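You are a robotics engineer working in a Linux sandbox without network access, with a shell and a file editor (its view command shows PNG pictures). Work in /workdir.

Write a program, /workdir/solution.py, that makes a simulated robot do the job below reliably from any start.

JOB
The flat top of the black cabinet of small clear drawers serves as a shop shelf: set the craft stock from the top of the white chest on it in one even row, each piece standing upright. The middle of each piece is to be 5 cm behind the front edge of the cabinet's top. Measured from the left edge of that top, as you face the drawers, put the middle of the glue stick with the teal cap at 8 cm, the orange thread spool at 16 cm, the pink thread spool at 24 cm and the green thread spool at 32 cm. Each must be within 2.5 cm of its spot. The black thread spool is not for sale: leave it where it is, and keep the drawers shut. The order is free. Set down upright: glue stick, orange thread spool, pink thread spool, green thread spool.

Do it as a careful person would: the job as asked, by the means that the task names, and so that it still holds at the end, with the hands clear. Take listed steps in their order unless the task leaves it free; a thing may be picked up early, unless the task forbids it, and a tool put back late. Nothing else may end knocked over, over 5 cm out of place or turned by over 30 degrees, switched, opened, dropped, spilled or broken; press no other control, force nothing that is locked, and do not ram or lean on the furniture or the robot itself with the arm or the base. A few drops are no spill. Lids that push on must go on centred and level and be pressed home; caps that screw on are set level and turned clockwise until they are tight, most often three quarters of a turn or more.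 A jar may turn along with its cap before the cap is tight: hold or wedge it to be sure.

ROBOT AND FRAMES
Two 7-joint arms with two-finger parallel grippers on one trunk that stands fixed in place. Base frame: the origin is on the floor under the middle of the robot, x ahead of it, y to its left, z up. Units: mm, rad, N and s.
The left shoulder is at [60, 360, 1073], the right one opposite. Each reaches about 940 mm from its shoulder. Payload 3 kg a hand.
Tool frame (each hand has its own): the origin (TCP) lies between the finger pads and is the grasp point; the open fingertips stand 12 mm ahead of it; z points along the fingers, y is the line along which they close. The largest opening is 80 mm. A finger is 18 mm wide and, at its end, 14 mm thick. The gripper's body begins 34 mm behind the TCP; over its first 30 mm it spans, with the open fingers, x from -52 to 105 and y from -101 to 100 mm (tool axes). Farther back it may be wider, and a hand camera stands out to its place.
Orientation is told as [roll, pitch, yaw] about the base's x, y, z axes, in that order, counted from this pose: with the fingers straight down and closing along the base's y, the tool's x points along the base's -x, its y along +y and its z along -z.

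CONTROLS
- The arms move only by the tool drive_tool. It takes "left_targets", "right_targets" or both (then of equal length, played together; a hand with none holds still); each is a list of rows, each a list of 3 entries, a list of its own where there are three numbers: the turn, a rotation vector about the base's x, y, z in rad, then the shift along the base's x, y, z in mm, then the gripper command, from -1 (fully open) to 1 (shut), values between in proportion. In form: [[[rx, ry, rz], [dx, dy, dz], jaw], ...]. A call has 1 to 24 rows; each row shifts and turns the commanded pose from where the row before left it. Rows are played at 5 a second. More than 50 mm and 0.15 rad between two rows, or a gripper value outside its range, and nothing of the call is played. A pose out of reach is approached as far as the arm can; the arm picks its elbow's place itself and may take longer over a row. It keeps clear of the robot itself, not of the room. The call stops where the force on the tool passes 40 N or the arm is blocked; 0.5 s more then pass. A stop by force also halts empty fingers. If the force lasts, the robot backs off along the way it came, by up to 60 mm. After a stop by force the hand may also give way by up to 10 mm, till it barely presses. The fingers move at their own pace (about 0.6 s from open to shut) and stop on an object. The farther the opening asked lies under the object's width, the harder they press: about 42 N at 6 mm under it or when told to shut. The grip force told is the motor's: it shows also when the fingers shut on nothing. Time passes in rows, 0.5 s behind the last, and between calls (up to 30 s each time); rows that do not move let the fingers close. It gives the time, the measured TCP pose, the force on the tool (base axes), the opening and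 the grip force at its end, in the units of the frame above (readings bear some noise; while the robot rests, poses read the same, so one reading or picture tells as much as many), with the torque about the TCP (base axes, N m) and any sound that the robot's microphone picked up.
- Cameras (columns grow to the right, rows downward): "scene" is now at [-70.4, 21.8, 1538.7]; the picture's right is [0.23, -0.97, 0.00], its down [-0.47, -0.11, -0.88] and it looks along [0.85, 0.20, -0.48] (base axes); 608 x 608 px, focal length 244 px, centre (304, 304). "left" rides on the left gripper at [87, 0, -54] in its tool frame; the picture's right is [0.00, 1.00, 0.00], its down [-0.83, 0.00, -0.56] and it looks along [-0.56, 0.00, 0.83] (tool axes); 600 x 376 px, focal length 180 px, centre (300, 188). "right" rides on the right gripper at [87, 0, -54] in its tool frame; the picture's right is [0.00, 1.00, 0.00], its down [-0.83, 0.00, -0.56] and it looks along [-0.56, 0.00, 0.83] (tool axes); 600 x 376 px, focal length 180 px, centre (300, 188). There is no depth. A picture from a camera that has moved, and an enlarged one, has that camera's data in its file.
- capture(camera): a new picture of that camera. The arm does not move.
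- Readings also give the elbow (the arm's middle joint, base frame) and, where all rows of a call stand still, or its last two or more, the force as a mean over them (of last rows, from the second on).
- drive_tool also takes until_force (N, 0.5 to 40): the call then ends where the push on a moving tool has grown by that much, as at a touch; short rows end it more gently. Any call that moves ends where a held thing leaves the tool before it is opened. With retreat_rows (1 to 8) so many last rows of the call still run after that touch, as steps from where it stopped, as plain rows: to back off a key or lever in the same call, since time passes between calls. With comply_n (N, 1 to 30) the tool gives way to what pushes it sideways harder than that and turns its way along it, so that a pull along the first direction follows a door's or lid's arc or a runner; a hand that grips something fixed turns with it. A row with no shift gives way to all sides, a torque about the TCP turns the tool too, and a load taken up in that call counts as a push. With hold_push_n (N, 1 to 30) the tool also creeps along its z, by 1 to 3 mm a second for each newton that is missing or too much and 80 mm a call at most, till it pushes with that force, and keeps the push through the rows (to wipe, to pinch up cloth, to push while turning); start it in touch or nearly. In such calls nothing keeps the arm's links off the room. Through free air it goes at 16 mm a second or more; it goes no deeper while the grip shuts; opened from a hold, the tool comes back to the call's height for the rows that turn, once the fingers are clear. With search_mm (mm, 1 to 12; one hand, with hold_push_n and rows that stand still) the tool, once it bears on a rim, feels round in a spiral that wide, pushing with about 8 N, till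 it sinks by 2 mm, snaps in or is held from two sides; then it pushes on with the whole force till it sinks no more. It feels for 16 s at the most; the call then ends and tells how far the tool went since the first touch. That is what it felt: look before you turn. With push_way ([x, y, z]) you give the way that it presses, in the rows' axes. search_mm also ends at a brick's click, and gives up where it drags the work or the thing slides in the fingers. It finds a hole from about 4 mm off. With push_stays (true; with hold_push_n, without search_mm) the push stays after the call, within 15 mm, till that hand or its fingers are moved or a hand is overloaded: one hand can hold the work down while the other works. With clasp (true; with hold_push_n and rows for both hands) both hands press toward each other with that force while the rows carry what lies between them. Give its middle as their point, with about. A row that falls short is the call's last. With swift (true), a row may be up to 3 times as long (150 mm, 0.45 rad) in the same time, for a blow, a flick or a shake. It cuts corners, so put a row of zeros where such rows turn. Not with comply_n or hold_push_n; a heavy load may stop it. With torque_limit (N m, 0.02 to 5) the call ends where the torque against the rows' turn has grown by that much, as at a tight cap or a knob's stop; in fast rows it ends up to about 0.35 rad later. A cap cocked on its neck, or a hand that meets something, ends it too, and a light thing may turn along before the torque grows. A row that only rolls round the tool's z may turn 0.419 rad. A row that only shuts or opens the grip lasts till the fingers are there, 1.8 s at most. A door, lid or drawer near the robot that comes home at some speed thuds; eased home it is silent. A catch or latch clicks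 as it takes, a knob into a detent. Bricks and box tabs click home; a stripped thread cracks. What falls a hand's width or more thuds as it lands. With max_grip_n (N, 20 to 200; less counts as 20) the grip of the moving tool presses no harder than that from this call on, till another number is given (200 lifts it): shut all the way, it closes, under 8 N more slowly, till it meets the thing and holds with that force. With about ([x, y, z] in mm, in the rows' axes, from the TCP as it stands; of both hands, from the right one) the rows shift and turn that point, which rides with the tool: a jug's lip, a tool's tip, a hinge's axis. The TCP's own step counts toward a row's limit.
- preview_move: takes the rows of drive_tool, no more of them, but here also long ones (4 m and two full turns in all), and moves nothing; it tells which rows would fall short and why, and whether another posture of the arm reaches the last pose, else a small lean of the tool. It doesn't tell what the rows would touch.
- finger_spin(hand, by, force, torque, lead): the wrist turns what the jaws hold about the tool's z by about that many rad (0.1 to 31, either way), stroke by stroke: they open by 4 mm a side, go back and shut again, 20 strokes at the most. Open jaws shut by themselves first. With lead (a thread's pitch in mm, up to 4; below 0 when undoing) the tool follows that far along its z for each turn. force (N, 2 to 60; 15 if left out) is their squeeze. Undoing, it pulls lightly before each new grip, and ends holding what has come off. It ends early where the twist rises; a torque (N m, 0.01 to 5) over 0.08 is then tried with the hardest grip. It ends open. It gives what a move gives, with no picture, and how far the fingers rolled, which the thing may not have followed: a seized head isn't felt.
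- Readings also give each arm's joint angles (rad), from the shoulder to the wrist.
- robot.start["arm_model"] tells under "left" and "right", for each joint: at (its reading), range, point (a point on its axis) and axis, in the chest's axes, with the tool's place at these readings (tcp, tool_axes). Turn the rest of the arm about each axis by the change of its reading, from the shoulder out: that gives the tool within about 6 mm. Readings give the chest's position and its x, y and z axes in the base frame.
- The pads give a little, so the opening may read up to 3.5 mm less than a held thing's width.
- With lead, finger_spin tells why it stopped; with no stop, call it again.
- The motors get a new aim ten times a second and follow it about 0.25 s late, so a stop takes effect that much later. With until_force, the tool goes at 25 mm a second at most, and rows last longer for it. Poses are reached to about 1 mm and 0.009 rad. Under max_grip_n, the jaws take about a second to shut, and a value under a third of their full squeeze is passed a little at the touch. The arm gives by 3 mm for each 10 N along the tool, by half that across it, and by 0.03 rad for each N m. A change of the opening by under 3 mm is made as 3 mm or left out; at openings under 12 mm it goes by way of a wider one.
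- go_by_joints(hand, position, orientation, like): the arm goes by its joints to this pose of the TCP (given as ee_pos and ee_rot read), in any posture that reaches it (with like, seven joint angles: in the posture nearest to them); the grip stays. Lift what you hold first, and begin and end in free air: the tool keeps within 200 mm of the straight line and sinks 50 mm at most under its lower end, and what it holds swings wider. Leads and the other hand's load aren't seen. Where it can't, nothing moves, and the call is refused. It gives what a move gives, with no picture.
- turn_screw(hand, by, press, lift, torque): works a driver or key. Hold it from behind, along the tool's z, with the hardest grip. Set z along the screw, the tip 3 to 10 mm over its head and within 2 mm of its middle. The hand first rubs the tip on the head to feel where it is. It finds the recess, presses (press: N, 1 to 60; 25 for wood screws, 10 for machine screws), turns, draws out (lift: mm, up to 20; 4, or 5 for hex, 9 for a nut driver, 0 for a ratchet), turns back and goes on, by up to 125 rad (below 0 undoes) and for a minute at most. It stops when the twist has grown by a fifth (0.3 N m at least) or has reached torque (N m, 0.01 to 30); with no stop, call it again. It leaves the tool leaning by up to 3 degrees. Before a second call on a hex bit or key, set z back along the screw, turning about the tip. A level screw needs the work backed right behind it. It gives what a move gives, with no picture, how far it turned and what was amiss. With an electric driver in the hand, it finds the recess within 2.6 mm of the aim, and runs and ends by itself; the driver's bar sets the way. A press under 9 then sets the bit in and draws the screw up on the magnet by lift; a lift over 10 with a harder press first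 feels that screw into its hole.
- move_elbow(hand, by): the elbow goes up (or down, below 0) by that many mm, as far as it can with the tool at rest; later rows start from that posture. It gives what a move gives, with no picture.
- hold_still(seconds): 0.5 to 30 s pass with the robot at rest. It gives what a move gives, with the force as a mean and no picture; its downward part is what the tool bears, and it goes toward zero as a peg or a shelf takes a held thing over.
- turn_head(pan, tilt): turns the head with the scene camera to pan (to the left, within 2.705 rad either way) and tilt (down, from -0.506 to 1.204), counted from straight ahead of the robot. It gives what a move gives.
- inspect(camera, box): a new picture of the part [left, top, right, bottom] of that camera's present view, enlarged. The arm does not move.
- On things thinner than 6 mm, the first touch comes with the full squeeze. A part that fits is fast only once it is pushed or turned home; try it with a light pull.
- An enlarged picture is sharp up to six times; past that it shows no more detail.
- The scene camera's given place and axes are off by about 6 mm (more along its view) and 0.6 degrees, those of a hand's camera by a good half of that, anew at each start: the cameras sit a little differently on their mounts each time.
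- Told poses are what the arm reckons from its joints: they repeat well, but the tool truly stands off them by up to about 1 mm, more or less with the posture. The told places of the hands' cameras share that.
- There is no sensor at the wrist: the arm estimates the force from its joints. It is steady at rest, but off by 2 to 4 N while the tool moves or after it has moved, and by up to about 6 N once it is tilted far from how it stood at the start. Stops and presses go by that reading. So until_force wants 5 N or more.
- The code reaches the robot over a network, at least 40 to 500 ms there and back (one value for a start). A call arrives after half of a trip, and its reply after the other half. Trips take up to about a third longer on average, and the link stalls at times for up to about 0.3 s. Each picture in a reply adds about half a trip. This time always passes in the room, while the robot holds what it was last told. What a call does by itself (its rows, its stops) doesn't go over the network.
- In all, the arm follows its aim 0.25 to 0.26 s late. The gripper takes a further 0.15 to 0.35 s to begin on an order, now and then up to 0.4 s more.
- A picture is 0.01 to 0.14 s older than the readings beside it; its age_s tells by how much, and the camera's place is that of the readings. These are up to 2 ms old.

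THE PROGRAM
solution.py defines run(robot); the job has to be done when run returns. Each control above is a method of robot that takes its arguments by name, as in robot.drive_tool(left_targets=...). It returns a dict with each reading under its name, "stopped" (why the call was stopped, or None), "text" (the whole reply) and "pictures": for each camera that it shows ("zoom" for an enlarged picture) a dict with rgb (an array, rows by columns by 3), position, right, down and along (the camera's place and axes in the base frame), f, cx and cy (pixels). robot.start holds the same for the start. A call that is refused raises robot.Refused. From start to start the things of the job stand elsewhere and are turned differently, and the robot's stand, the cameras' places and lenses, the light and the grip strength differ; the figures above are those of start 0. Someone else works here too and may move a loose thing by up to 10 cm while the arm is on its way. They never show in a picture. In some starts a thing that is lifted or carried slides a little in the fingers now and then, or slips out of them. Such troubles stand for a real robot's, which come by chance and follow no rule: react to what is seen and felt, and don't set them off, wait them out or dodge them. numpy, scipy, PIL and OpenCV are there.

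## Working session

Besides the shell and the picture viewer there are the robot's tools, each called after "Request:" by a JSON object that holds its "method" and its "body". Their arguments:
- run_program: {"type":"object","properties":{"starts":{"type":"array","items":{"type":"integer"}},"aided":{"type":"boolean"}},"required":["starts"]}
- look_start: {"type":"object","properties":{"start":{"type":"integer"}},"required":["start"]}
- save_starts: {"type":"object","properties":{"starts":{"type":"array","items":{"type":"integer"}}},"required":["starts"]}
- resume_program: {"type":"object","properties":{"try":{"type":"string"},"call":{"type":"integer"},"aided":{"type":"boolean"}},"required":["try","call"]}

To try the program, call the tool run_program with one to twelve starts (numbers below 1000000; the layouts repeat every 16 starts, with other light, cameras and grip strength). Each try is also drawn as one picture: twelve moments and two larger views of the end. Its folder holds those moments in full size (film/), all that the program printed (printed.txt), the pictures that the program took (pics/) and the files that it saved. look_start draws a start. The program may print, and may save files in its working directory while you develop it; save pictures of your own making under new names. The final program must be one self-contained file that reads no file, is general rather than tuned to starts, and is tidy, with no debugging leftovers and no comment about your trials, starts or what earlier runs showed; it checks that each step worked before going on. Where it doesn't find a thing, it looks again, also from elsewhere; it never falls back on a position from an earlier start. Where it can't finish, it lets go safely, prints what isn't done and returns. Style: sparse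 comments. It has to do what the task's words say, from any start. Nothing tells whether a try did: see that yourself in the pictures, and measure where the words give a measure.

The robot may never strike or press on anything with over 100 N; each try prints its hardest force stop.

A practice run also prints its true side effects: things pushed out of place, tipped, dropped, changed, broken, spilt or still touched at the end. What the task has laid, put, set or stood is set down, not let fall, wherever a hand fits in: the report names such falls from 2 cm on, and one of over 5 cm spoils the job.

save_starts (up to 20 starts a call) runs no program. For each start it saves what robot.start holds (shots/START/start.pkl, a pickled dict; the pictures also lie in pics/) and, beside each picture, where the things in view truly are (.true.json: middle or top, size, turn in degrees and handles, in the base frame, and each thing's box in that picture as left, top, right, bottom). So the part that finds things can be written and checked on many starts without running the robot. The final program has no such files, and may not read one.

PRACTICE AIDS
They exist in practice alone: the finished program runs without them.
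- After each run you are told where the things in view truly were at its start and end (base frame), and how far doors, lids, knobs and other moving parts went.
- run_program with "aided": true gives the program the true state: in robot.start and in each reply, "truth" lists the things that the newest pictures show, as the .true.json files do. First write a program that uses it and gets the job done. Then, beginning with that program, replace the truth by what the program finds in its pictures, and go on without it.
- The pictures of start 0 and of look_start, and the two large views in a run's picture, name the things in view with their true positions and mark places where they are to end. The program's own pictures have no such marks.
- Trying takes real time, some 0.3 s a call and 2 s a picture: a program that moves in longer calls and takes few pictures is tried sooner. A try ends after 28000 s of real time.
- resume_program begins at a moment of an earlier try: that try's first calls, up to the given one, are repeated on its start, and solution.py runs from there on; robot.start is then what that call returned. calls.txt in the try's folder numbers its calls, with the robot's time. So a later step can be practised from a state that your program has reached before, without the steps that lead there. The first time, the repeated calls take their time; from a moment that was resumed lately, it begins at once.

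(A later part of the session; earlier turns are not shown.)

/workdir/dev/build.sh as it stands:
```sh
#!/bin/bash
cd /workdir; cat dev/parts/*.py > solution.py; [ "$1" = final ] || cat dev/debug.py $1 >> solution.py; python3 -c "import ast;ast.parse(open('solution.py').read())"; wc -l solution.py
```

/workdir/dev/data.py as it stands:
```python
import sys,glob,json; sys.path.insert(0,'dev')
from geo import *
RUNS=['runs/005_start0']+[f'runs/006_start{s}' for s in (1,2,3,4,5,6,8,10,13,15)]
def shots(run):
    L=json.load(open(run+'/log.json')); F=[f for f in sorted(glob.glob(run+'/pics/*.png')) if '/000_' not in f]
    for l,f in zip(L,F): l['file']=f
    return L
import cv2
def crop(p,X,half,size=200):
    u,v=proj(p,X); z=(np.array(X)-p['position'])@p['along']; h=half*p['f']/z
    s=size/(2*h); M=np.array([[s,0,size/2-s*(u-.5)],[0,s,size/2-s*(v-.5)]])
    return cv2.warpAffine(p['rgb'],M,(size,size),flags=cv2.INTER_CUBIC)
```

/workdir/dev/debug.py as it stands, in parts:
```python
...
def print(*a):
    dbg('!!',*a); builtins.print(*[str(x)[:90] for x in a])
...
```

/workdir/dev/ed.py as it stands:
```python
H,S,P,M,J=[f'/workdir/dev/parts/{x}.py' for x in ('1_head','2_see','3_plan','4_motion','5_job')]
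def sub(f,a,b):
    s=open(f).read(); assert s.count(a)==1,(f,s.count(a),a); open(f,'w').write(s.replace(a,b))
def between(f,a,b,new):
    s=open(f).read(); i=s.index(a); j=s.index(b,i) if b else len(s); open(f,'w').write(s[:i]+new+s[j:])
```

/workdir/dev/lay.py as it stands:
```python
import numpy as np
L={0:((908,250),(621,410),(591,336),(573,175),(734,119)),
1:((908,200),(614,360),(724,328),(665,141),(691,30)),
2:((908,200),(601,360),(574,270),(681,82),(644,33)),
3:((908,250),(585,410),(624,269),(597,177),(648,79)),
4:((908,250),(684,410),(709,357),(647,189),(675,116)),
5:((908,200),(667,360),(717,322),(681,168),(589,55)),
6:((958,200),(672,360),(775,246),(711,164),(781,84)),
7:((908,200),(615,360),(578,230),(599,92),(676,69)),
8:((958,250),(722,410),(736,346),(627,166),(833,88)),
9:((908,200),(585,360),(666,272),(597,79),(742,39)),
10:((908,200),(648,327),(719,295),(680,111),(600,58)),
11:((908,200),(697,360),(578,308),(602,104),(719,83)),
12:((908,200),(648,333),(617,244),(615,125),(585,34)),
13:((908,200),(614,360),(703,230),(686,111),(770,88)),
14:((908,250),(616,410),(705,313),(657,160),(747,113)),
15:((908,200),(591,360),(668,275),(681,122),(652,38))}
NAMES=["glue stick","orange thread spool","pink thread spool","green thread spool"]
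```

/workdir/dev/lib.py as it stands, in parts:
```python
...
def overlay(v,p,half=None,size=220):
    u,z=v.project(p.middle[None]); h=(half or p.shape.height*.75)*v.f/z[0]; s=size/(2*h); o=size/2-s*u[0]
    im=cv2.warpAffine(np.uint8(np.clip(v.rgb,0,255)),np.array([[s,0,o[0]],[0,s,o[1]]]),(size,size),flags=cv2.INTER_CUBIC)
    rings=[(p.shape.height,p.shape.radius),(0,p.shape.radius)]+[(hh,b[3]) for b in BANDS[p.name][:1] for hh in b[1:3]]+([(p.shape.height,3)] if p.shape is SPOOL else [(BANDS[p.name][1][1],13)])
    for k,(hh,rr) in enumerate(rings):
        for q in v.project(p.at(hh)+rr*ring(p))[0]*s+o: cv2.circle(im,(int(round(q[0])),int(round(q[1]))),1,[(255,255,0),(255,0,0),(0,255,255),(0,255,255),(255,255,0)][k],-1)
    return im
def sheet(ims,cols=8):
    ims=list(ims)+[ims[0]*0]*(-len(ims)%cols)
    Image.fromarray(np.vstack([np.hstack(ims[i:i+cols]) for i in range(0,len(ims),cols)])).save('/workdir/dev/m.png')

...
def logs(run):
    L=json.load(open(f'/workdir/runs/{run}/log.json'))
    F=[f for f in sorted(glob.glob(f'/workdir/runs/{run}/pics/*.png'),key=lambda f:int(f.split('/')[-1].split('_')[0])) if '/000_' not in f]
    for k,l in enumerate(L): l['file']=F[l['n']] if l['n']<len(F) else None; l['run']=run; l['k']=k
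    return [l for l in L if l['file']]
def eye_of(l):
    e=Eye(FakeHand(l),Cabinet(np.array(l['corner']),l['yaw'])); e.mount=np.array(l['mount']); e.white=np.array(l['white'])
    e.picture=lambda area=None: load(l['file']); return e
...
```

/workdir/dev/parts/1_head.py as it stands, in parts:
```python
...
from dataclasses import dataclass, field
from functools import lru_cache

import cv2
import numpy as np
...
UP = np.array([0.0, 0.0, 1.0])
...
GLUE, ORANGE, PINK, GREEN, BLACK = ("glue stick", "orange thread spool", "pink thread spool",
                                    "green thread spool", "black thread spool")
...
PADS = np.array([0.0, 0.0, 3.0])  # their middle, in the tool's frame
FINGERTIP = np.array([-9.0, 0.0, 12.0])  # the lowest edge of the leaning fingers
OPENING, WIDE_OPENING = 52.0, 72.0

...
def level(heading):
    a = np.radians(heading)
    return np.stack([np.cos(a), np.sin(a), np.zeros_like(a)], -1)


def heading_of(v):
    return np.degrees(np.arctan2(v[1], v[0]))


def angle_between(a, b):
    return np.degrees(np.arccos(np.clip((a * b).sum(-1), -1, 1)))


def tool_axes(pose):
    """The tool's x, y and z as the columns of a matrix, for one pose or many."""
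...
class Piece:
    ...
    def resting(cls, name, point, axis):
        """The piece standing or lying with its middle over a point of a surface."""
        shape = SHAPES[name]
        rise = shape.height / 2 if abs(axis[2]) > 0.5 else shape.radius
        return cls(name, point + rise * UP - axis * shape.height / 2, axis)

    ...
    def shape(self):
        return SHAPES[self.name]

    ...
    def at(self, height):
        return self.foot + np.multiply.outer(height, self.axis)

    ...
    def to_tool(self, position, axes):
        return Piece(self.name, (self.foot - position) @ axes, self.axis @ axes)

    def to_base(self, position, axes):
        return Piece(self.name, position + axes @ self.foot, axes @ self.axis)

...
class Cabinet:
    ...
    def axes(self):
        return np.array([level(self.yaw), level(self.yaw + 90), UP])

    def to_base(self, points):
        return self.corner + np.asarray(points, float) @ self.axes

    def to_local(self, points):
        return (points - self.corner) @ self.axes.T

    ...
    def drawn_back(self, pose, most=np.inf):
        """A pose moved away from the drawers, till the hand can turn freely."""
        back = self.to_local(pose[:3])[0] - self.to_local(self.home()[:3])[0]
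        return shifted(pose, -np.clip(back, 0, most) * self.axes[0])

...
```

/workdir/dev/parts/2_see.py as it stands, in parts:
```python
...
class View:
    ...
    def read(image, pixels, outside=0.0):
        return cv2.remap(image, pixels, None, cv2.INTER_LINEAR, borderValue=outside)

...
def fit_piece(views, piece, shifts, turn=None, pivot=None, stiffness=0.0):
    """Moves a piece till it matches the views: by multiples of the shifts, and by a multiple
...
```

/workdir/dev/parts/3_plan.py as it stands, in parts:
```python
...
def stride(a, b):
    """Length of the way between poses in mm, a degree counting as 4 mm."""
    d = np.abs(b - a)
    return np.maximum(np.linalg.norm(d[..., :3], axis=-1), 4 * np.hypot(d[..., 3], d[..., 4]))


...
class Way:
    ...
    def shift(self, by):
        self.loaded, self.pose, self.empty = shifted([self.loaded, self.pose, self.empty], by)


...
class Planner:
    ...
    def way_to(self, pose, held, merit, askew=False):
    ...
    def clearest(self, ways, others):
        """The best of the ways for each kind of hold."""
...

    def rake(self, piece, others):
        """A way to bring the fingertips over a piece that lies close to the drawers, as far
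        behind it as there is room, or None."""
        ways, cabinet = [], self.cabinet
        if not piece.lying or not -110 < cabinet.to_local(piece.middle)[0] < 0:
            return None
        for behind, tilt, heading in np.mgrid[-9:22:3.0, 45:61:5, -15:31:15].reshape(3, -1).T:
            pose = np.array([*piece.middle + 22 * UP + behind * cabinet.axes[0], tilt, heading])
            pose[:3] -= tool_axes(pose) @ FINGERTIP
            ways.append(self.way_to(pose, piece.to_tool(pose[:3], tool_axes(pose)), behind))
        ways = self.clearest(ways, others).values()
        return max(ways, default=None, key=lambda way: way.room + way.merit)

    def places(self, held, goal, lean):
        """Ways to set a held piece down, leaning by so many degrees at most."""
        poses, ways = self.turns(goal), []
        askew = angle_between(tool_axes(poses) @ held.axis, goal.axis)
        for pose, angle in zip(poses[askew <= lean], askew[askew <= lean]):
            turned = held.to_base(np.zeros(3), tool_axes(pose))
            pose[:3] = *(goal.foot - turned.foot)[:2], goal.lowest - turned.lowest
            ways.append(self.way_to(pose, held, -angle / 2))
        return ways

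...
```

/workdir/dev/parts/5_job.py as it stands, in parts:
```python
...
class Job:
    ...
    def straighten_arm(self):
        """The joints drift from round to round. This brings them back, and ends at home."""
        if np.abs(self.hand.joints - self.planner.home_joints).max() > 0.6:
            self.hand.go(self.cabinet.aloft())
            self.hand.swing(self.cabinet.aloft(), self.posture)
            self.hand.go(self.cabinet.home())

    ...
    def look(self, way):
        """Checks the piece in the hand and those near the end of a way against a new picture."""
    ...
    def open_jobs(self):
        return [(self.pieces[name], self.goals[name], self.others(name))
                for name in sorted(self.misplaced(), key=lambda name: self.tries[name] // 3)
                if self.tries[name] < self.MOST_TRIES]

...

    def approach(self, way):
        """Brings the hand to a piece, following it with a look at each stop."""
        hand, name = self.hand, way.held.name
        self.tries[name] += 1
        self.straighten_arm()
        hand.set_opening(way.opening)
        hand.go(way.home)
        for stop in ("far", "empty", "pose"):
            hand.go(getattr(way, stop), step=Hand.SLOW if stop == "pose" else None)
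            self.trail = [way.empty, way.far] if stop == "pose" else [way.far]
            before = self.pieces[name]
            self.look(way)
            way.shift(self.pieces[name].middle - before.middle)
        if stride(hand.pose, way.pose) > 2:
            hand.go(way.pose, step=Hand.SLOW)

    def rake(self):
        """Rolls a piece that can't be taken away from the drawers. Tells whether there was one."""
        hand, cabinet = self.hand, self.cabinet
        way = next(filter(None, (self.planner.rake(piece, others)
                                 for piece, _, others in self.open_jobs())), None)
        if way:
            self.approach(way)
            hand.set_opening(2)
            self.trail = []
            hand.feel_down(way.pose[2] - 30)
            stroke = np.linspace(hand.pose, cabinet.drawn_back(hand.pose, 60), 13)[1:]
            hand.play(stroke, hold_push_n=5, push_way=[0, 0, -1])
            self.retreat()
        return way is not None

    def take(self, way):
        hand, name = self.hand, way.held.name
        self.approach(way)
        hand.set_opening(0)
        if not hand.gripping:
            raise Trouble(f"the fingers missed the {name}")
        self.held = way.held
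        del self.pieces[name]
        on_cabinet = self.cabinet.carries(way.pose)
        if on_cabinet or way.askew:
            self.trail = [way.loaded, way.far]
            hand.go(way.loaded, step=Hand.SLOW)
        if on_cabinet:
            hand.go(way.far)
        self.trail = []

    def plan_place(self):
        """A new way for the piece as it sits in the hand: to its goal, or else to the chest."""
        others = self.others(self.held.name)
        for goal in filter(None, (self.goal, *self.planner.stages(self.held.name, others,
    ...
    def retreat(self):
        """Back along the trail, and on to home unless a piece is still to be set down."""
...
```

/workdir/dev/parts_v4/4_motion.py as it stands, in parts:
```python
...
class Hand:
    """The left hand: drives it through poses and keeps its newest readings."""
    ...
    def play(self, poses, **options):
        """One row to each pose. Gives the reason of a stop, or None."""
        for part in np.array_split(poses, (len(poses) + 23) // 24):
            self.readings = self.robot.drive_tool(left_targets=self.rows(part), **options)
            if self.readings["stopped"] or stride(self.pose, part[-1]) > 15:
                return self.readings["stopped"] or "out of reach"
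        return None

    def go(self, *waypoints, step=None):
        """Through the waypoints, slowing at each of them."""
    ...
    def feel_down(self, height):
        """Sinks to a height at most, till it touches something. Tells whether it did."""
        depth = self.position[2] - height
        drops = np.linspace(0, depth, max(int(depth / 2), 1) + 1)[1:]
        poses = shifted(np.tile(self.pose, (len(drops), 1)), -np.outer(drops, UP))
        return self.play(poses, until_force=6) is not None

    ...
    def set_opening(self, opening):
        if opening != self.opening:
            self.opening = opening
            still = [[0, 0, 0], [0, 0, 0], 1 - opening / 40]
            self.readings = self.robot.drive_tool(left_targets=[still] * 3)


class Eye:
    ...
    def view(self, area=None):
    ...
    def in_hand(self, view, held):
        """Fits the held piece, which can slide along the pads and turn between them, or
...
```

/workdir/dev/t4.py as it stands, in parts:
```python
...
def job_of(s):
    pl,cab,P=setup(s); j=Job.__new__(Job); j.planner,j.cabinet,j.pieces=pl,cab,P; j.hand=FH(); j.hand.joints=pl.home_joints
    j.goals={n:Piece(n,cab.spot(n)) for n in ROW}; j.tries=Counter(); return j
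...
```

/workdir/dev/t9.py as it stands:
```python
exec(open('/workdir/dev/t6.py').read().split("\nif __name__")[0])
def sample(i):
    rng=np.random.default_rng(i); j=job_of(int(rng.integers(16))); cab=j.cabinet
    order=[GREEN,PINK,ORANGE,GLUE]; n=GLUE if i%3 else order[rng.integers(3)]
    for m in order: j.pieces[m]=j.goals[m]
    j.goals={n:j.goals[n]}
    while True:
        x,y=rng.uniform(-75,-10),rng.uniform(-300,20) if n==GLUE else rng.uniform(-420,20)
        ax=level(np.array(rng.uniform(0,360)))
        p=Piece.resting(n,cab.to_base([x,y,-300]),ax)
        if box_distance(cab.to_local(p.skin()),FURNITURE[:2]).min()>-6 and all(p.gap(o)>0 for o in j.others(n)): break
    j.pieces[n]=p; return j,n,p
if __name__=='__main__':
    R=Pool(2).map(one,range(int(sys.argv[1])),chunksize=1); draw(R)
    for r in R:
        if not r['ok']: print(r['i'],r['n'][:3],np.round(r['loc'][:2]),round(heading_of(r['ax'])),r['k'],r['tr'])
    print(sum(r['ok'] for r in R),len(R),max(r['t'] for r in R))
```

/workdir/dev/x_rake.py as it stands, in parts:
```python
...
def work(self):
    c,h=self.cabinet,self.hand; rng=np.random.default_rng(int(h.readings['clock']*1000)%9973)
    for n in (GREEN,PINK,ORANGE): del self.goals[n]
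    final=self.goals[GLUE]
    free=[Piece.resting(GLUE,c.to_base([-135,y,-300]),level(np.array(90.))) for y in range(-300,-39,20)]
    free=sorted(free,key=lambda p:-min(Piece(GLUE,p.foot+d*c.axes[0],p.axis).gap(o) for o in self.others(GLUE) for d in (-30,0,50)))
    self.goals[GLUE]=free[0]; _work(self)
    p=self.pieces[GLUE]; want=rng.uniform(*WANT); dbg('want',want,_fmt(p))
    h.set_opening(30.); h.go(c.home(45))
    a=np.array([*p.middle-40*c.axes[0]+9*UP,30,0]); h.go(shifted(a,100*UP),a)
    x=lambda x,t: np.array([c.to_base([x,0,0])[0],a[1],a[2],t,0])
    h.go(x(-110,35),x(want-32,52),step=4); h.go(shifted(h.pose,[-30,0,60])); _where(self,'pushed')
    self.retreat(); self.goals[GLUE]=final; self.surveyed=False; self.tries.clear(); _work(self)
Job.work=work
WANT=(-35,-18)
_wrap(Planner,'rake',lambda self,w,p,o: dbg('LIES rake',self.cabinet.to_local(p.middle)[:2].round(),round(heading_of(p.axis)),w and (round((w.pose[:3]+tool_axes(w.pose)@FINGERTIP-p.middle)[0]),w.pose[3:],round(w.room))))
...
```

```bash
cd /workdir/dev && python3 - <<'E'
from ed import *
between(P,"    def rake(self, piece, others):","    def places(",'''    def rake(self, piece, others):
        """A way to bring the shut fingers over a piece that lies close to the drawers, as far
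        behind it as there is room, or None."""
        ways, cabinet = [], self.cabinet
        if not piece.lying or not -110 < cabinet.to_local(piece.middle)[0] < 0:
            return None
        for share, behind, tilt, heading in product((0.2, 0.5, 0.8), range(0, 22, 3), (45, 52, 60),
                                                    (0, 15, 30)):
            tip = piece.at(share * piece.shape.height) + 22 * UP + behind * cabinet.axes[0]
            pose = np.array([*tip, tilt, heading])
            pose[:3] -= tool_axes(pose) @ FINGERTIP
            ways.append(self.way_to(pose, piece.to_tool(pose[:3], tool_axes(pose)),
                                    behind - 10 * abs(share - 0.5)))
            ways[-1].opening = NARROW_OPENING
        ways = self.clearest(ways, others).values()
        return max(ways, default=None, key=lambda way: way.room + way.merit)

''')
sub(H,"from functools import lru_cache\n","from functools import lru_cache\nfrom itertools import product\n")
sub(H,"OPENING, WIDE_OPENING = 52.0, 72.0","NARROW_OPENING, OPENING, WIDE_OPENING = 2.0, 52.0, 72.0")
between(J,"    def approach(self, way):","        hand.set_opening(0)\n",'''    def rake(self):
        """Rolls a piece that can't be taken away from the drawers. Tells whether there was one."""
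        hand = self.hand
        way = next(filter(None, (self.planner.rake(piece, others)
                                 for piece, _, others in self.open_jobs())), None)
        if way:
            self.set_out(way)
            self.trail = [way.far]
            hand.go(way.far, way.pose)
            hand.feel_down(way.pose[2] - 30)
            self.trail = []
            stroke = np.linspace(hand.pose, self.cabinet.drawn_back(hand.pose, 60), 13)[1:]
            hand.play(stroke, hold_push_n=5, push_way=[0, 0, -1])
            self.retreat()
        return way is not None

    def set_out(self, way):
        self.tries[way.held.name] += 1
        self.straighten_arm()
        self.hand.set_opening(way.opening)
        self.hand.go(way.home)

    def take(self, way):
        hand, name = self.hand, way.held.name
        self.set_out(way)
        for stop in ("far", "empty", "pose"):
            hand.go(getattr(way, stop), step=Hand.SLOW if stop == "pose" else None)
            self.trail = [way.empty, way.far] if stop == "pose" else [way.far]
            before = self.pieces[name]
            self.look(way)
            way.shift(self.pieces[name].middle - before.middle)
        if stride(hand.pose, way.pose) > 2:
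            hand.go(way.pose, step=Hand.SLOW)
''')
E
cat > t10.py <<'E'
exec(open('/workdir/dev/t9.py').read().split("\nif __name__")[0])
def one(i):
    if isinstance(i,int): j,n,p=sample(i)
    else:
        j=job_of(i[0]); n=GLUE; p=Piece.resting(n,j.cabinet.to_base([i[1],i[2],-300]),level(np.array(float(i[3]))))
    t=time.time(); w=j.planner.rake(p,j.others(n)); c=j.cabinet
    if w: tip=w.pose[:3]+tool_axes(w.pose)@FINGERTIP-p.middle; s=tip[1]/p.axis[1]
    return f"{i} {n[:3]} {np.round(c.to_local(p.middle)[:2])} {heading_of(p.axis):.0f} "+(f"along {s:.0f} behind {tip[0]-s*p.axis[0]:.0f} tilt {w.pose[3]} h {w.pose[4]} room {w.room:.0f}" if w else 'none')+f' {time.time()-t:.1f}s'
print('\n'.join(Pool(2).map(one,[13,19,23,29,32,37,42,49,62,65,70,82,89,104,(6,-24,-33,108),(7,-33,-31,119),(7,-16,-28,97),(7,-14,-128,90),(6,-35,53,161)])))
E
export OMP_NUM_THREADS=1; python3 t10.py; grep -n "^[0-9]* *drive_tool\|hold_still" ../runs/036_start6/calls.txt | head -0; tail -32 ../runs/036_start6/calls.txt | cut -c1-90;  grep -n "capture" ../runs/036_start7/calls.txt | cut -c1-60 | sed -n 12,20p
```

```text
13 glu [-19. -40.] 94 none 0.1s
19 glu [-55. -70.] -79 along -0 behind 21 tilt 60.0 h 15.0 room 13 0.4s
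23 glu [-33. -27.] 73 along -27 behind 9 tilt 60.0 h 15.0 room 11 0.1s
29 glu [ -42. -134.] 95 along 0 behind 15 tilt 60.0 h 15.0 room 7 0.2s
32 glu [ -38. -179.] 116 along 27 behind 21 tilt 60.0 h 15.0 room 8 0.2s
37 glu [ -32. -278.] -107 along 27 behind 18 tilt 60.0 h 0.0 room 5 0.2s
42 ora [-46. -42.] -109 along 13 behind 21 tilt 60.0 h 15.0 room 9 0.3s
49 glu [ -32. -296.] -81 along -27 behind 15 tilt 60.0 h 0.0 room 5 0.2s
62 glu [-26. -50.] 104 along 27 behind 0 tilt 60.0 h 15.0 room 12 0.2s
65 glu [ -41. -180.] 82 along -27 behind 21 tilt 60.0 h 0.0 room 7 0.2s
70 glu [ -27. -153.] 75 along -27 behind 12 tilt 60.0 h 0.0 room 5 0.1s
82 glu [-48.   1.] 81 along -27 behind 21 tilt 60.0 h 15.0 room 11 0.2s
89 glu [-40. -12.] -80 along -0 behind 9 tilt 60.0 h 15.0 room 10 0.2s
104 glu [-51. -59.] -95 along -0 behind 21 tilt 60.0 h 15.0 room 9 0.3s
(6, -24, -33, 108) glu [-24. -33.] 108 along 27 behind 6 tilt 60.0 h 15.0 room 6 0.1s
(7, -33, -31, 119) glu [-33. -31.] 119 along 27 behind 18 tilt 60.0 h 15.0 room 8 0.2s
(7, -16, -28, 97) glu [-16. -28.] 97 none 0.1s
(7, -14, -128, 90) glu [ -14. -128.] 90 none 0.1s
(6, -35, 53, 161) glu [-35.  53.] 161 none 0.1s
49 82.2 s capture
50 82.4 s inspect
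51 85.7 s drive_tool
52 85.8 s capture
53 86.0 s inspect
54 88.6 s drive_tool
55 90.2 s drive_tool
56 90.3 s capture
57 90.5 s inspect
58 92.2 s drive_tool
59 99.3 s drive_tool
60 100.5 s drive_tool
61 104.6 s drive_tool
62 109.6 s drive_tool
63 114.6 s drive_tool
64 115.9 s drive_tool
65 116.0 s capture
66 117.3 s drive_tool
67 118.2 s move_elbow
68 122.1 s drive_tool
69 124.3 s drive_tool
70 124.4 s capture
71 124.6 s inspect
72 128.0 s drive_tool
73 128.1 s capture
74 128.3 s inspect
75 130.8 s drive_tool
76 132.6 s drive_tool
77 132.7 s capture
78 132.9 s inspect
79 134.6 s drive_tool
80 142.6 s drive_tool
38:38 64.8 s capture
42:42 70.2 s capture
48:48 80.0 s capture
51:51 83.5 s capture
55:55 87.8 s capture
64:64 113.8 s capture
68:68 121.7 s capture
71:71 125.2 s capture
75:75 129.5 s capture
```

```bash
cd /workdir; sed -i 's/WANT=(-35,-18)/WANT=(-38,-24)/; s/x(want-32,52),step=4/x(want-32,52),step=3/' dev/x_rake.py; dev/build.sh dev/x_rake.py
```

```text
1543 solution.py
```

Request:
{"method": "run_program", "body": {"starts": [6,7,3], "aided": true}}

```text
start 6: the program ran to its end; ended at 398 s after 220 calls; force stops 0; side effects: none; picture: runs/037_start6/film.png
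truly, at the start (base frame, mm): glue stick middle [672.0, 360.0, 861.0], turned -90.0 degrees; button cabinet top top [958.0, 200.0, 1120.0], turned -90.0 degrees; thread spool middle [775.0, 246.0, 841.0], turned -152.0 degrees; thread spool middle [711.0, 164.0, 841.0], turned 103.0 degrees; thread spool middle [781.0, 84.0, 841.0], turned 128.0 degrees
truly, at the end (base frame, mm): glue stick middle [932.0, 320.0, 1161.0], turned 42.0 degrees; button cabinet top top [958.0, 200.0, 1120.0], turned -90.0 degrees; thread spool middle [775.0, 245.0, 841.0], turned -153.0 degrees; thread spool middle [711.0, 164.0, 841.0], turned 103.0 degrees; thread spool middle [781.0, 84.0, 841.0], turned 128.0 degrees; glue stick cap middle [932.0, 320.0, 1200.0], turned 42.0 degrees; top second button cabinet drawer middle [953.0, 248.0, 1068.0], slid to 0.0 (shut 0.0, open 125.0); top third button cabinet drawer middle [953.0, 151.0, 1068.0], slid to 0.0 (shut 0.0, open 125.0); top left button cabinet drawer middle [953.0, 345.0, 1068.0], slid to 0.0 (shut 0.0, open 125.0); second second button cabinet drawer middle [953.0, 248.0, 995.0], slid to 0.0 (shut 0.0, open 125.0); second third button cabinet drawer middle [953.0, 151.0, 995.0], slid to 0.0 (shut 0.0, open 125.0); top right button cabinet drawer middle [953.0, 54.0, 1068.0], slid to 0.0 (shut 0.0, open 125.0); second left button cabinet drawer middle [953.0, 345.0, 995.0], slid to 0.0 (shut 0.0, open 125.0); second right button cabinet drawer middle [953.0, 54.0, 995.0], slid to 0.0 (shut 0.0, open 125.0); third second button cabinet drawer middle [953.0, 248.0, 922.0], slid to 0.0 (shut 0.0, open 125.0); third third button cabinet drawer middle [953.0, 151.0, 922.0], slid to 0.0 (shut 0.0, open 125.0)
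truly, parts that move: pattern book front half turns from 0 (shut) to 180 (open) degrees: -0 at the start, -0 to -0 on the way, -0 at the end; top third button cabinet drawer slides from 0 (shut) to 125 (open) mm: 0 at the start, 0 to 0 on the way, 0 at the end; top second button cabinet drawer slides from 0 (shut) to 125 (open) mm: 0 at the start, 0 to 0 on the way, 0 at the end; top left button cabinet drawer slides from 0 (shut) to 125 (open) mm: 0 at the start, 0 to 0 on the way, 0 at the end; top right button cabinet drawer slides from 0 (shut) to 125 (open) mm: 0 at the start, 0 to 0 on the way, 0 at the end; second second button cabinet drawer slides from 0 (shut) to 125 (open) mm: 0 at the start, 0 to 0 on the way, 0 at the end; second third button cabinet drawer slides from 0 (shut) to 125 (open) mm: 0 at the start, 0 to 0 on the way, 0 at the end; second left button cabinet drawer slides from 0 (shut) to 125 (open) mm: 0 at the start, 0 to 0 on the way, 0 at the end
the glue stick is not where it was
the glue stick has shifted

start 7: the program ran to its end; ended at 539 s after 310 calls; force stops 0; side effects: none; picture: runs/037_start7/film.png
truly, at the start (base frame, mm): glue stick middle [615.0, 360.0, 861.0], turned -90.0 degrees; button cabinet top top [908.0, 200.0, 1120.0], turned -90.0 degrees; thread spool middle [578.0, 230.0, 841.0], turned -45.0 degrees; thread spool middle [599.0, 92.0, 841.0], turned -31.0 degrees; thread spool middle [676.0, 69.0, 841.0], turned 172.0 degrees; glue stick cap middle [615.0, 360.0, 900.0], turned -90.0 degrees
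truly, at the end (base frame, mm): glue stick middle [878.0, 319.0, 1161.0], turned 48.0 degrees; button cabinet top top [908.0, 200.0, 1120.0], turned -90.0 degrees; thread spool middle [578.0, 230.0, 841.0], turned -45.0 degrees; thread spool middle [599.0, 92.0, 841.0], turned -31.0 degrees; thread spool middle [676.0, 69.0, 841.0], turned 172.0 degrees; glue stick cap middle [878.0, 319.0, 1200.0], turned 48.0 degrees; top second button cabinet drawer middle [903.0, 249.0, 1068.0], slid to 0.0 (shut 0.0, open 125.0); top third button cabinet drawer middle [903.0, 152.0, 1068.0], slid to 0.0 (shut 0.0, open 125.0); top left button cabinet drawer middle [903.0, 346.0, 1068.0], slid to 0.0 (shut 0.0, open 125.0); second second button cabinet drawer middle [903.0, 249.0, 995.0], slid to 0.0 (shut 0.0, open 125.0); second third button cabinet drawer middle [903.0, 152.0, 995.0], slid to 0.0 (shut 0.0, open 125.0); top right button cabinet drawer middle [903.0, 55.0, 1068.0], slid to 0.0 (shut 0.0, open 125.0); second left button cabinet drawer middle [903.0, 346.0, 995.0], slid to 0.0 (shut 0.0, open 125.0); second right button cabinet drawer middle [903.0, 55.0, 995.0], slid to 0.0 (shut 0.0, open 125.0); third second button cabinet drawer middle [903.0, 249.0, 922.0], slid to 0.0 (shut 0.0, open 125.0); third third button cabinet drawer middle [903.0, 152.0, 922.0], slid to 0.0 (shut 0.0, open 125.0)
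truly, parts that move: pattern book front half turns from 0 (shut) to 180 (open) degrees: -0 at the start, -0 to -0 on the way, -0 at the end; top third button cabinet drawer slides from 0 (shut) to 125 (open) mm: 0 at the start, 0 to 0 on the way, 0 at the end; top second button cabinet drawer slides from 0 (shut) to 125 (open) mm: 0 at the start, 0 to 0 on the way, 0 at the end; top right button cabinet drawer slides from 0 (shut) to 125 (open) mm: 0 at the start, 0 to 0 on the way, 0 at the end; top left button cabinet drawer slides from 0 (shut) to 125 (open) mm: 0 at the start, 0 to 0 on the way, 0 at the end; second second button cabinet drawer slides from 0 (shut) to 125 (open) mm: 0 at the start, 0 to 0 on the way, 0 at the end; second third button cabinet drawer slides from 0 (shut) to 125 (open) mm: 0 at the start, 0 to 0 on the way, 0 at the end; second left button cabinet drawer slides from 0 (shut) to 125 (open) mm: 0 at the start, 0 to 0 on the way, 0 at the end
the glue stick slid in the fingers
the glue stick left the fingers
the glue stick has shifted
the hand stopped on its way: stopped in row 15 (left hand): the held thing left the tool; 
the hand stopped on its way: stopped in row 6 (left hand): the held thing left the tool; t
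the hand stopped on its way: stopped in row 5 (left hand): the held thing left the tool; t

start 3: the program ran to its end; ended at 383 s after 203 calls; force stops 0; side effects: none; picture: runs/037_start3/film.png
truly, at the start (base frame, mm): glue stick middle [585.0, 410.0, 861.0], turned -90.0 degrees; button cabinet top top [908.0, 250.0, 1120.0], turned -90.0 degrees; thread spool middle [624.0, 269.0, 841.0], turned 26.0 degrees; thread spool middle [597.0, 177.0, 841.0], turned -100.0 degrees; thread spool middle [648.0, 79.0, 841.0], turned -101.0 degrees; right window sash middle [142.0, 702.0, 1540.0], turned to 0.0 degrees (shut 0.0, open 80.0)
truly, at the end (base frame, mm): glue stick middle [877.0, 370.0, 1161.0], turned 23.0 degrees; button cabinet top top [908.0, 250.0, 1120.0], turned -90.0 degrees; thread spool middle [624.0, 269.0, 841.0], turned 26.0 degrees; thread spool middle [597.0, 177.0, 841.0], turned -100.0 degrees; thread spool middle [648.0, 79.0, 841.0], turned -101.0 degrees; glue stick cap middle [877.0, 370.0, 1200.0], turned 23.0 degrees; top second button cabinet drawer middle [903.0, 299.0, 1068.0], slid to 0.0 (shut 0.0, open 125.0); top third button cabinet drawer middle [903.0, 202.0, 1068.0], slid to 0.0 (shut 0.0, open 125.0); top left button cabinet drawer middle [903.0, 396.0, 1068.0], slid to 0.0 (shut 0.0, open 125.0); second second button cabinet drawer middle [903.0, 299.0, 995.0], slid to 0.0 (shut 0.0, open 125.0); second third button cabinet drawer middle [903.0, 202.0, 995.0], slid to 0.0 (shut 0.0, open 125.0); top right button cabinet drawer middle [903.0, 105.0, 1068.0], slid to 0.0 (shut 0.0, open 125.0); second left button cabinet drawer middle [903.0, 396.0, 995.0], slid to 0.0 (shut 0.0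, open 125.0); second right button cabinet drawer middle [903.0, 105.0, 995.0], slid to 0.0 (shut 0.0, open 125.0); third second button cabinet drawer middle [903.0, 299.0, 922.0], slid to 0.0 (shut 0.0, open 125.0); third third button cabinet drawer middle [903.0, 202.0, 922.0], slid to 0.0 (shut 0.0, open 125.0)
truly, parts that move: right window sash turns from 0 (shut) to 80 (open) degrees: 0 at the start, 0 to 0 on the way, 0 at the end; pattern book front half turns from 0 (shut) to 180 (open) degrees: -0 at the start, -0 to -0 on the way, -0 at the end; top third button cabinet drawer slides from 0 (shut) to 125 (open) mm: 0 at the start, 0 to 0 on the way, 0 at the end; top second button cabinet drawer slides from 0 (shut) to 125 (open) mm: 0 at the start, 0 to 0 on the way, 0 at the end; top left button cabinet drawer slides from 0 (shut) to 125 (open) mm: 0 at the start, 0 to 0 on the way, 0 at the end; top right button cabinet drawer slides from 0 (shut) to 125 (open) mm: 0 at the start, 0 to 0 on the way, 0 at the end; second second button cabinet drawer slides from 0 (shut) to 125 (open) mm: 0 at the start, 0 to 0 on the way, 0 at the end; second third button cabinet drawer slides from 0 (shut) to 125 (open) mm: 0 at the start, 0 to 0 on the way, 0 at the end
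the glue stick is not where it was
the glue stick is not where it was
the fingers missed the glue stick
```

```bash
cd /workdir; for d in runs/037_start*; do echo $d; grep  "^want\|LIES\|!!\|stroke None\|^move\|STOP" $d/dbg.txt | sed 's/ thread spool//; s/  */ /g; s/intool.*//' | cut -c1-130; echo; done
```

```text
runs/037_start3
move glue stick room 14 10 [583.6 406.5 874.4 80. 30. ] [692.7 417.7 839.7 -5. 90. ] t33
move none t81
move none t94
want -24.41043366174935 glu [693.9 408. 832.1] [ -0. 100. 0.]
LIES pushed 14 [-26. -35. 13.] 90 None None
move none t142
LIES rake [-26. -33.] 111 (-1, array([60., 15.]), 4)
 stroke None [733.8 440.7 848.5 60.2 14.9] [1.1, -2.4, 4.1] [([729.0, 409.0, 832.0], 90)]
move glue stick room 6 6 [715.8 442.1 837.8 25. 64.1] [635.5 409.1 837.8 25. 180. ] t184
!! the glue stick is not where it was
move glue stick room 6 6 [715.9 442. 837.8 25. 64.2] [635.5 409.1 837.8 25. 180. ] t227
!! the glue stick is not where it was
move glue stick room 6 6 [715.7 441.4 837.8 25. 64.3] [635.5 409.1 837.8 25. 180. ] t267
!! the fingers missed the glue stick
move glue stick room 7 18 [691.3 402. 837.9 -20. 40.8] [ 872.3 366.9 1174.9 70. 22.5] t311
move none t361
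move none t375

runs/037_start6
move glue stick room 14 10 [670.3 358.6 874.1 80. 30. ] [744.1 368.6 839.5 -5. 90. ] t30
move none t76
move none t88
want -35.36918005320791 glu [745.3 358.6 831.8] [ -0. 100. 0.]
LIES pushed 14 [-41. -44. 13.] 90 None None
move none t134
LIES rake [-40. -39.] 99 (14, array([60., 15.]), 6)
 stroke None [787.4 384.3 858.9 60.3 14.8] [-0.8, -2.0, 6.7] [([803.0, 351.0, 833.0], 90)]
move none t173
LIES rake [-76. -44.] 102 (15, array([52., 30.]), 16)
 stroke None [756.2 380.7 853.2 52. 29.9] [4.3, -0.7, 4.5] [([750.0, 353.0, 833.0], 90)]
move glue stick room 6 18 [748.9 366.5 837.5 -25. 101.6] [ 923.7 317. 1174.9 65. 22.5] t210
!! the glue stick is not where it was
move glue stick room 6 5 [ 930.3 293.3 1137.3 35. 10.3] [643.9 360.4 837.3 35. 0. ] t274
!! the glue stick has shifted
move glue stick room 5 18 [656.4 362.5 837.1 -40. 181.4] [ 923.8 317.8 1175.6 50. 15. ] t329
move none t380
move none t392

runs/037_start7
move glue stick room 14 9 [611.6 358. 876.7 70. 45. ] [690.6 367.8 841.4 -15. 90. ] t30
!! the glue stick slid in the fingers
!! the glue stick left the fingers
move glue stick room 6 6 [711.9 388.5 839.2 40. 34.2] [690.6 365.3 839.2 40. 90. ] t89
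move none t128
move none t140
want -27.10138081886372 glu [690.4 360.5 833.9] [ 2. 100. 0.]
LIES pushed 24 [-25. -34. 11.] 90 None None
move none t186
LIES rake [-29. -31.] 114 (1, array([60., 15.]), 7)
 stroke None [732.4 391. 848. 60.1 14.8] [1.2, 1.0, 5.5] [([729.0, 357.0, 832.0], 90)]
move glue stick room 4 4 [710.1 390. 839.5 30. 84.4] [633.6 358.7 839.5 30. 180. ] t233
!! the glue stick has shifted
move glue stick room 5 18 [664. 361.2 839.3 -35. 181.6] [ 870.5 316.8 1177.4 55. 22.5] t287
 STOP stopped in row 15 (left hand): the held thing left the tool; the commanded pose is now the measured one [711. 325.9 902.2 35
!! the hand stopped on its way: stopped in row 15 (left hand): the held thing left the tool; the commanded pose is now the measure
move glue stick room 7 7 [706.2 367.5 839.7 20. 78.3] [658.1 358.7 839.7 20. 180. ] t331
move glue stick room 5 18 [656.6 359.2 839.5 -30. 180. ] [ 870.4 316.7 1177.2 60. 22.5] t380
 STOP stopped in row 6 (left hand): the held thing left the tool; the commanded pose is now the measured one [655. 359.3 902.3 -29
!! the hand stopped on its way: stopped in row 6 (left hand): the held thing left the tool; the commanded pose is now the measured
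move glue stick room 5 18 [655.9 366.6 839.5 -30. 182.2] [ 870.4 316.7 1177.2 60. 22.5] t421
 STOP stopped in row 5 (left hand): the held thing left the tool; the commanded pose is now the measured one [657.7 365.1 893.1 -3
!! the hand stopped on its way: stopped in row 5 (left hand): the held thing left the tool; the commanded pose is now the measured
move glue stick room 4 18 [666.9 377.4 839.3 -35. 182. ] [ 870.5 316.8 1177.4 55. 22.5] t466
move none t522
move none t534
```

```bash
cd /workdir; f() { grep -v "route" $1 | sed 's/ thread spool//; s/  */ /g; s/intool.*//; s/gre.*| glu/ glu/; s/| bla.*//; s/stroke stopped.*//' | awk '/LIES rake/{p=1} p' | cut -c1-160 | grep -v "^ *$"; }; f runs/037_start3/dbg.txt | head -22; echo; f runs/037_start6/dbg.txt | sed -n 8,30p
```

```text
LIES rake [-26. -33.] 111 (-1, array([60., 15.]), 4)
 stroke None [733.8 440.7 848.5 60.2 14.9] [1.1, -2.4, 4.1] [([729.0, 409.0, 832.0], 90)]
survey  glu [727.3 411.6 832.1] [-33. 94. 0.] 
move glue stick room 6 6 [715.8 442.1 837.8 25. 64.1] [635.5 409.1 837.8 25. 180. ] t184
 look#20 t198 [716. 442. 957. 25. 64.] w71.8 glu [727.6 412.1 832.1] [-32. 95. 0.] true [728.0, 409.0, 833.0] tilt 90 
 look#21 t200 [716. 442. 899. 25. 64.] w71.8 glu [729.6 412.4 832.1] [-41. 91. 0.] true [728.0, 409.0, 833.0] tilt 90 
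 look#22 t203 [718. 443. 837. 25. 64.] w71.8 glu [729.6 412.4 832.1] [-41. 91. 0.] true [728.0, 409.0, 833.0] tilt 90 
!! the glue stick is not where it was
survey  glu [727.4 411.5 832.1] [-33. 94. 0.] 
move glue stick room 6 6 [715.9 442. 837.8 25. 64.2] [635.5 409.1 837.8 25. 180. ] t227
 look#26 t240 [716. 442. 958. 25. 64.] w71.8 glu [727. 412. 832.1] [-32. 95. 0.] true [728.0, 409.0, 833.0] tilt 90 
 look#27 t242 [716. 442. 898. 25. 64.] w71.8 glu [730. 412.6 832.1] [-41. 91. 0.] true [728.0, 409.0, 833.0] tilt 90 
 look#28 t244 [718. 444. 838. 25. 64.] w71.8 glu [730. 412.6 832.1] [-41. 91. 0.] true [728.0, 409.0, 833.0] tilt 90 
!! the glue stick is not where it was
survey  glu [727.4 410.9 832.1] [-33. 94. 0.] 
move glue stick room 6 6 [715.7 441.4 837.8 25. 64.3] [635.5 409.1 837.8 25. 180. ] t267
 look#32 t280 [716. 441. 958. 25. 64.] w71.8 glu [726.8 411.9 832.1] [-32. 95. 0.] true [728.0, 409.0, 833.0] tilt 90 
 look#33 t282 [715. 442. 897. 25. 64.] w71.8 glu [729.6 412.8 832.1] [-41. 91. 0.] true [728.0, 409.0, 833.0] tilt 90 
 look#34 t284 [718. 444. 838. 25. 65.] w71.8 glu [729.6 412.8 832.1] [-41. 91. 0.] true [728.0, 409.0, 833.0] tilt 90 
!! the fingers missed the glue stick
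survey  glu [684.1 395.8 832.1] [76. 65. 0.] 
move glue stick room 7 18 [691.3 402. 837.9 -20. 40.8] [ 872.3 366.9 1174.9 70. 22.5] t311

move glue stick room 6 18 [748.9 366.5 837.5 -25. 101.6] [ 923.7 317. 1174.9 65. 22.5] t210
 look#23 t223 [749. 366. 957. -25. 102.] w51.5 glu [750.9 356.1 831.8] [-21. 98. 0.] true [751.0, 353.0, 833.0] tilt 90 
 look#24 t224 [748. 367. 898. -25. 101.] w51.5 glu [750.9 356.1 831.8] [-21. 98. 0.] true [751.0, 353.0, 833.0] tilt 90 
 look#25 t227 [749. 365. 838. -25. 102.] w51.5 glu [750.9 356.1 831.8] [-21. 98. 0.] true [751.0, 353.0, 833.0] tilt 90 
 look#26 t242 [ 778. 318. 1191. 65. 22.] w23.7 glu [ 783.6 320. 1181.3] [ 0. -0. 100.] held ang 0 true [794.0, 324.0, 1179.0] tilt 19 
 look#27 t245 [ 924. 317. 1192. 65. 23.] w23.7 glu [ 929.1 319. 1182.5] [ -0. -0. 100.] held ang 0 true [940.0, 324.0, 1179.0] tilt 20 
 touch [-0.1 -0.3 0.3] [0.7, -0.9, 4.4] stop 0.407519676103675 [0.6, -1.2, 1.7]
 look#28 t249 [ 924. 317. 1175. 65. 23.] w23.7 glu [ 928.9 318.9 1165.5] [ -1. -0. 100.] held ang 0 true [939.0, 324.0, 1163.0] tilt 20 
 look#29 t255 [ 874. 297. 1200. 65. 23.] w51.7 glu [ 929. 319.2 1165.1] [ 0. 0. 100.] true [964.0, 310.0, 1133.0] tilt 90 
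!! the glue stick is not where it was
survey  glu [ 962.3 307.9 1131.8] [-90. -43. 0.] 
move glue stick room 6 5 [ 930.3 293.3 1137.3 35. 10.3] [643.9 360.4 837.3 35. 0. ] t274
 RESET [ 1. -0.3 -0.7 2.1 -0.5 0.9 -2.6] [ 0.3 -0.2 0. 2.1 -0.2 0.8 -2.8] [ 618.6 220.8 1239.7 29.9 -0.2]
 look#33 t294 [ 803. 294. 1154. 35. 10.] w71.7 glu [ 962.6 305.7 1131.8] [-92. -39. 0.] true [964.0, 310.0, 1133.0] tilt 90 
 look#34 t296 [ 896. 285. 1186. 35. 10.] w71.7 glu [ 960.9 307.5 1131.8] [-90. -44. 0.] true [964.0, 310.0, 1133.0] tilt 90 
 look#35 t298 [ 929. 292. 1138. 35. 10.] w71.7 glu [ 960.7 308.1 1131.8] [-89. -45. 0.] true [964.0, 310.0, 1133.0] tilt 90 
 look#36 t309 [644. 361. 973. 35. 0.] w24.5 glu [679. 361.4 967.3] [-100. -1. 1.] held ang 0 true [679.0, 361.0, 988.0] tilt 117 
 look#37 t311 [644. 360. 863. 35. -0.] w24.5 glu [679.5 359.9 857.3] [-100. 0. -0.] held ang 0 true [679.0, 360.0, 878.0] tilt 117 
 touch [0.4 0.2 0.7] [-0.9, -1.1, 4.7] stop 0.8179183284586315 [-0.4, -1.1, 0.8]
 look#38 t316 [644. 361. 838. 35. -0.] w24.5 glu [679.5 360.5 832.7] [-100. 0. -0.] held ang 0 true [679.0, 360.0, 854.0] tilt 118 
 look#39 t322 [644. 360. 895. 35. -0.] w51.5 glu [666.8 362.8 831.8] [-100. -3. 0.] true [671.0, 363.0, 833.0] tilt 90 
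!! the glue stick has shifted
move glue stick room 5 18 [656.4 362.5 837.1 -40. 181.4] [ 923.8 317.8 1175.6 50. 15. ] t329
```

```bash
cd /workdir/dev && grep -h "held ang" ../runs/0[23]*/dbg.txt | grep "true" | awk '{for(i=1;i<=NF;i++) if($i=="tilt") t=$(i+1); n=($0~/ glu /)?"glu":"spool"; d=t; if(t>45) d=(t>90?t-90:90-t); if(t>135) d=180-t; b=(d<4?"0-3":d<8?"4-7":d<14?"8-13":"14+"); c[n" "(t>45&&t<135?"lying":"up")" "b]++} END{for(k in c) print k,c[k]}' | sort
cat > t12.py <<'E'
exec(open('/workdir/dev/lib.py').read())
ims=[]
run='037_start6'; L=logs(run)
for k in (26,27,28,36,37,38):
    l=[x for x in L if x['k']==k][0]; e=eye_of(l); v=e.view(); t=[t for t in l['truth'] if t['name']=='glue stick'][0]
    h=e.hand; pads=h.position+h.axes@PADS
    if k<30: p=Piece(GLUE,pads-54*UP)
    else: p=Piece(GLUE,pads+79*level(h.pose[4])-3*UP,-level(h.pose[4]))
    held=p.to_tool(h.position,h.axes); seen=e.in_hand(v,held)
    out=[]
    for a in (-30,-20,-10,0,10,20,30):
        R=Rotation.from_rotvec(np.radians(a)*h.axes[:,1]); q=Piece(GLUE,pads+R.apply(p.foot-pads),R.apply(p.axis))
        m=fit_piece([v],q,np.array([12*UP,7*level(h.pose[4]),1.2*h.axes[:,1]]),stiffness=48); out.append(f'{a}:{m.found:.0f}/{m.possible:.0f}({np.linalg.norm(m.piece.foot-q.foot):.0f})')
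    print(k,seen and (round(angle_between(seen.axis,held.axis)),(seen.middle-held.middle).round()),*out)
    ims.append(overlay(v,p))
sheet(ims,6)
E
python3 t12.py
```

```text
glu lying 0-3 23
glu lying 14+ 3
glu lying 4-7 22
glu up 0-3 62
glu up 14+ 3
glu up 4-7 8
spool lying 0-3 24
spool lying 4-7 6
spool up 0-3 98
spool up 4-7 11
spool up 8-13 9
26 (2, array([ 1.,  0., -0.])) -30:1050/1254(13) -20:1089/1340(10) -10:1174/1445(6) 0:1337/1406(1) 10:1362/1443(4) 20:1366/1434(11) 30:1295/1461(16)
27 (2, array([ 3.,  0., -2.])) -30:1132/1291(12) -20:1174/1339(10) -10:1306/1534(6) 0:1462/1522(4) 10:1481/1525(5) 20:1495/1536(11) 30:1400/1574(16)
28 (2, array([ 4.,  0., -3.])) -30:1139/1300(12) -20:1193/1379(9) -10:1303/1536(6) 0:1446/1555(5) 10:1482/1532(5) 20:1474/1512(11) 30:1385/1536(16)
36 None -30:-278/852(8) -20:-369/895(2) -10:-274/806(3) 0:-219/748(5) 10:-4/674(3) 20:337/720(7) 30:474/752(2)
37 None -30:-302/859(8) -20:-358/938(3) -10:-258/810(4) 0:-211/708(4) 10:-20/670(4) 20:324/711(6) 30:470/742(3)
38 None -30:-163/824(11) -20:-351/922(2) -10:-244/779(4) 0:-183/745(2) 10:6/684(3) 20:331/697(5) 30:475/738(2)
```

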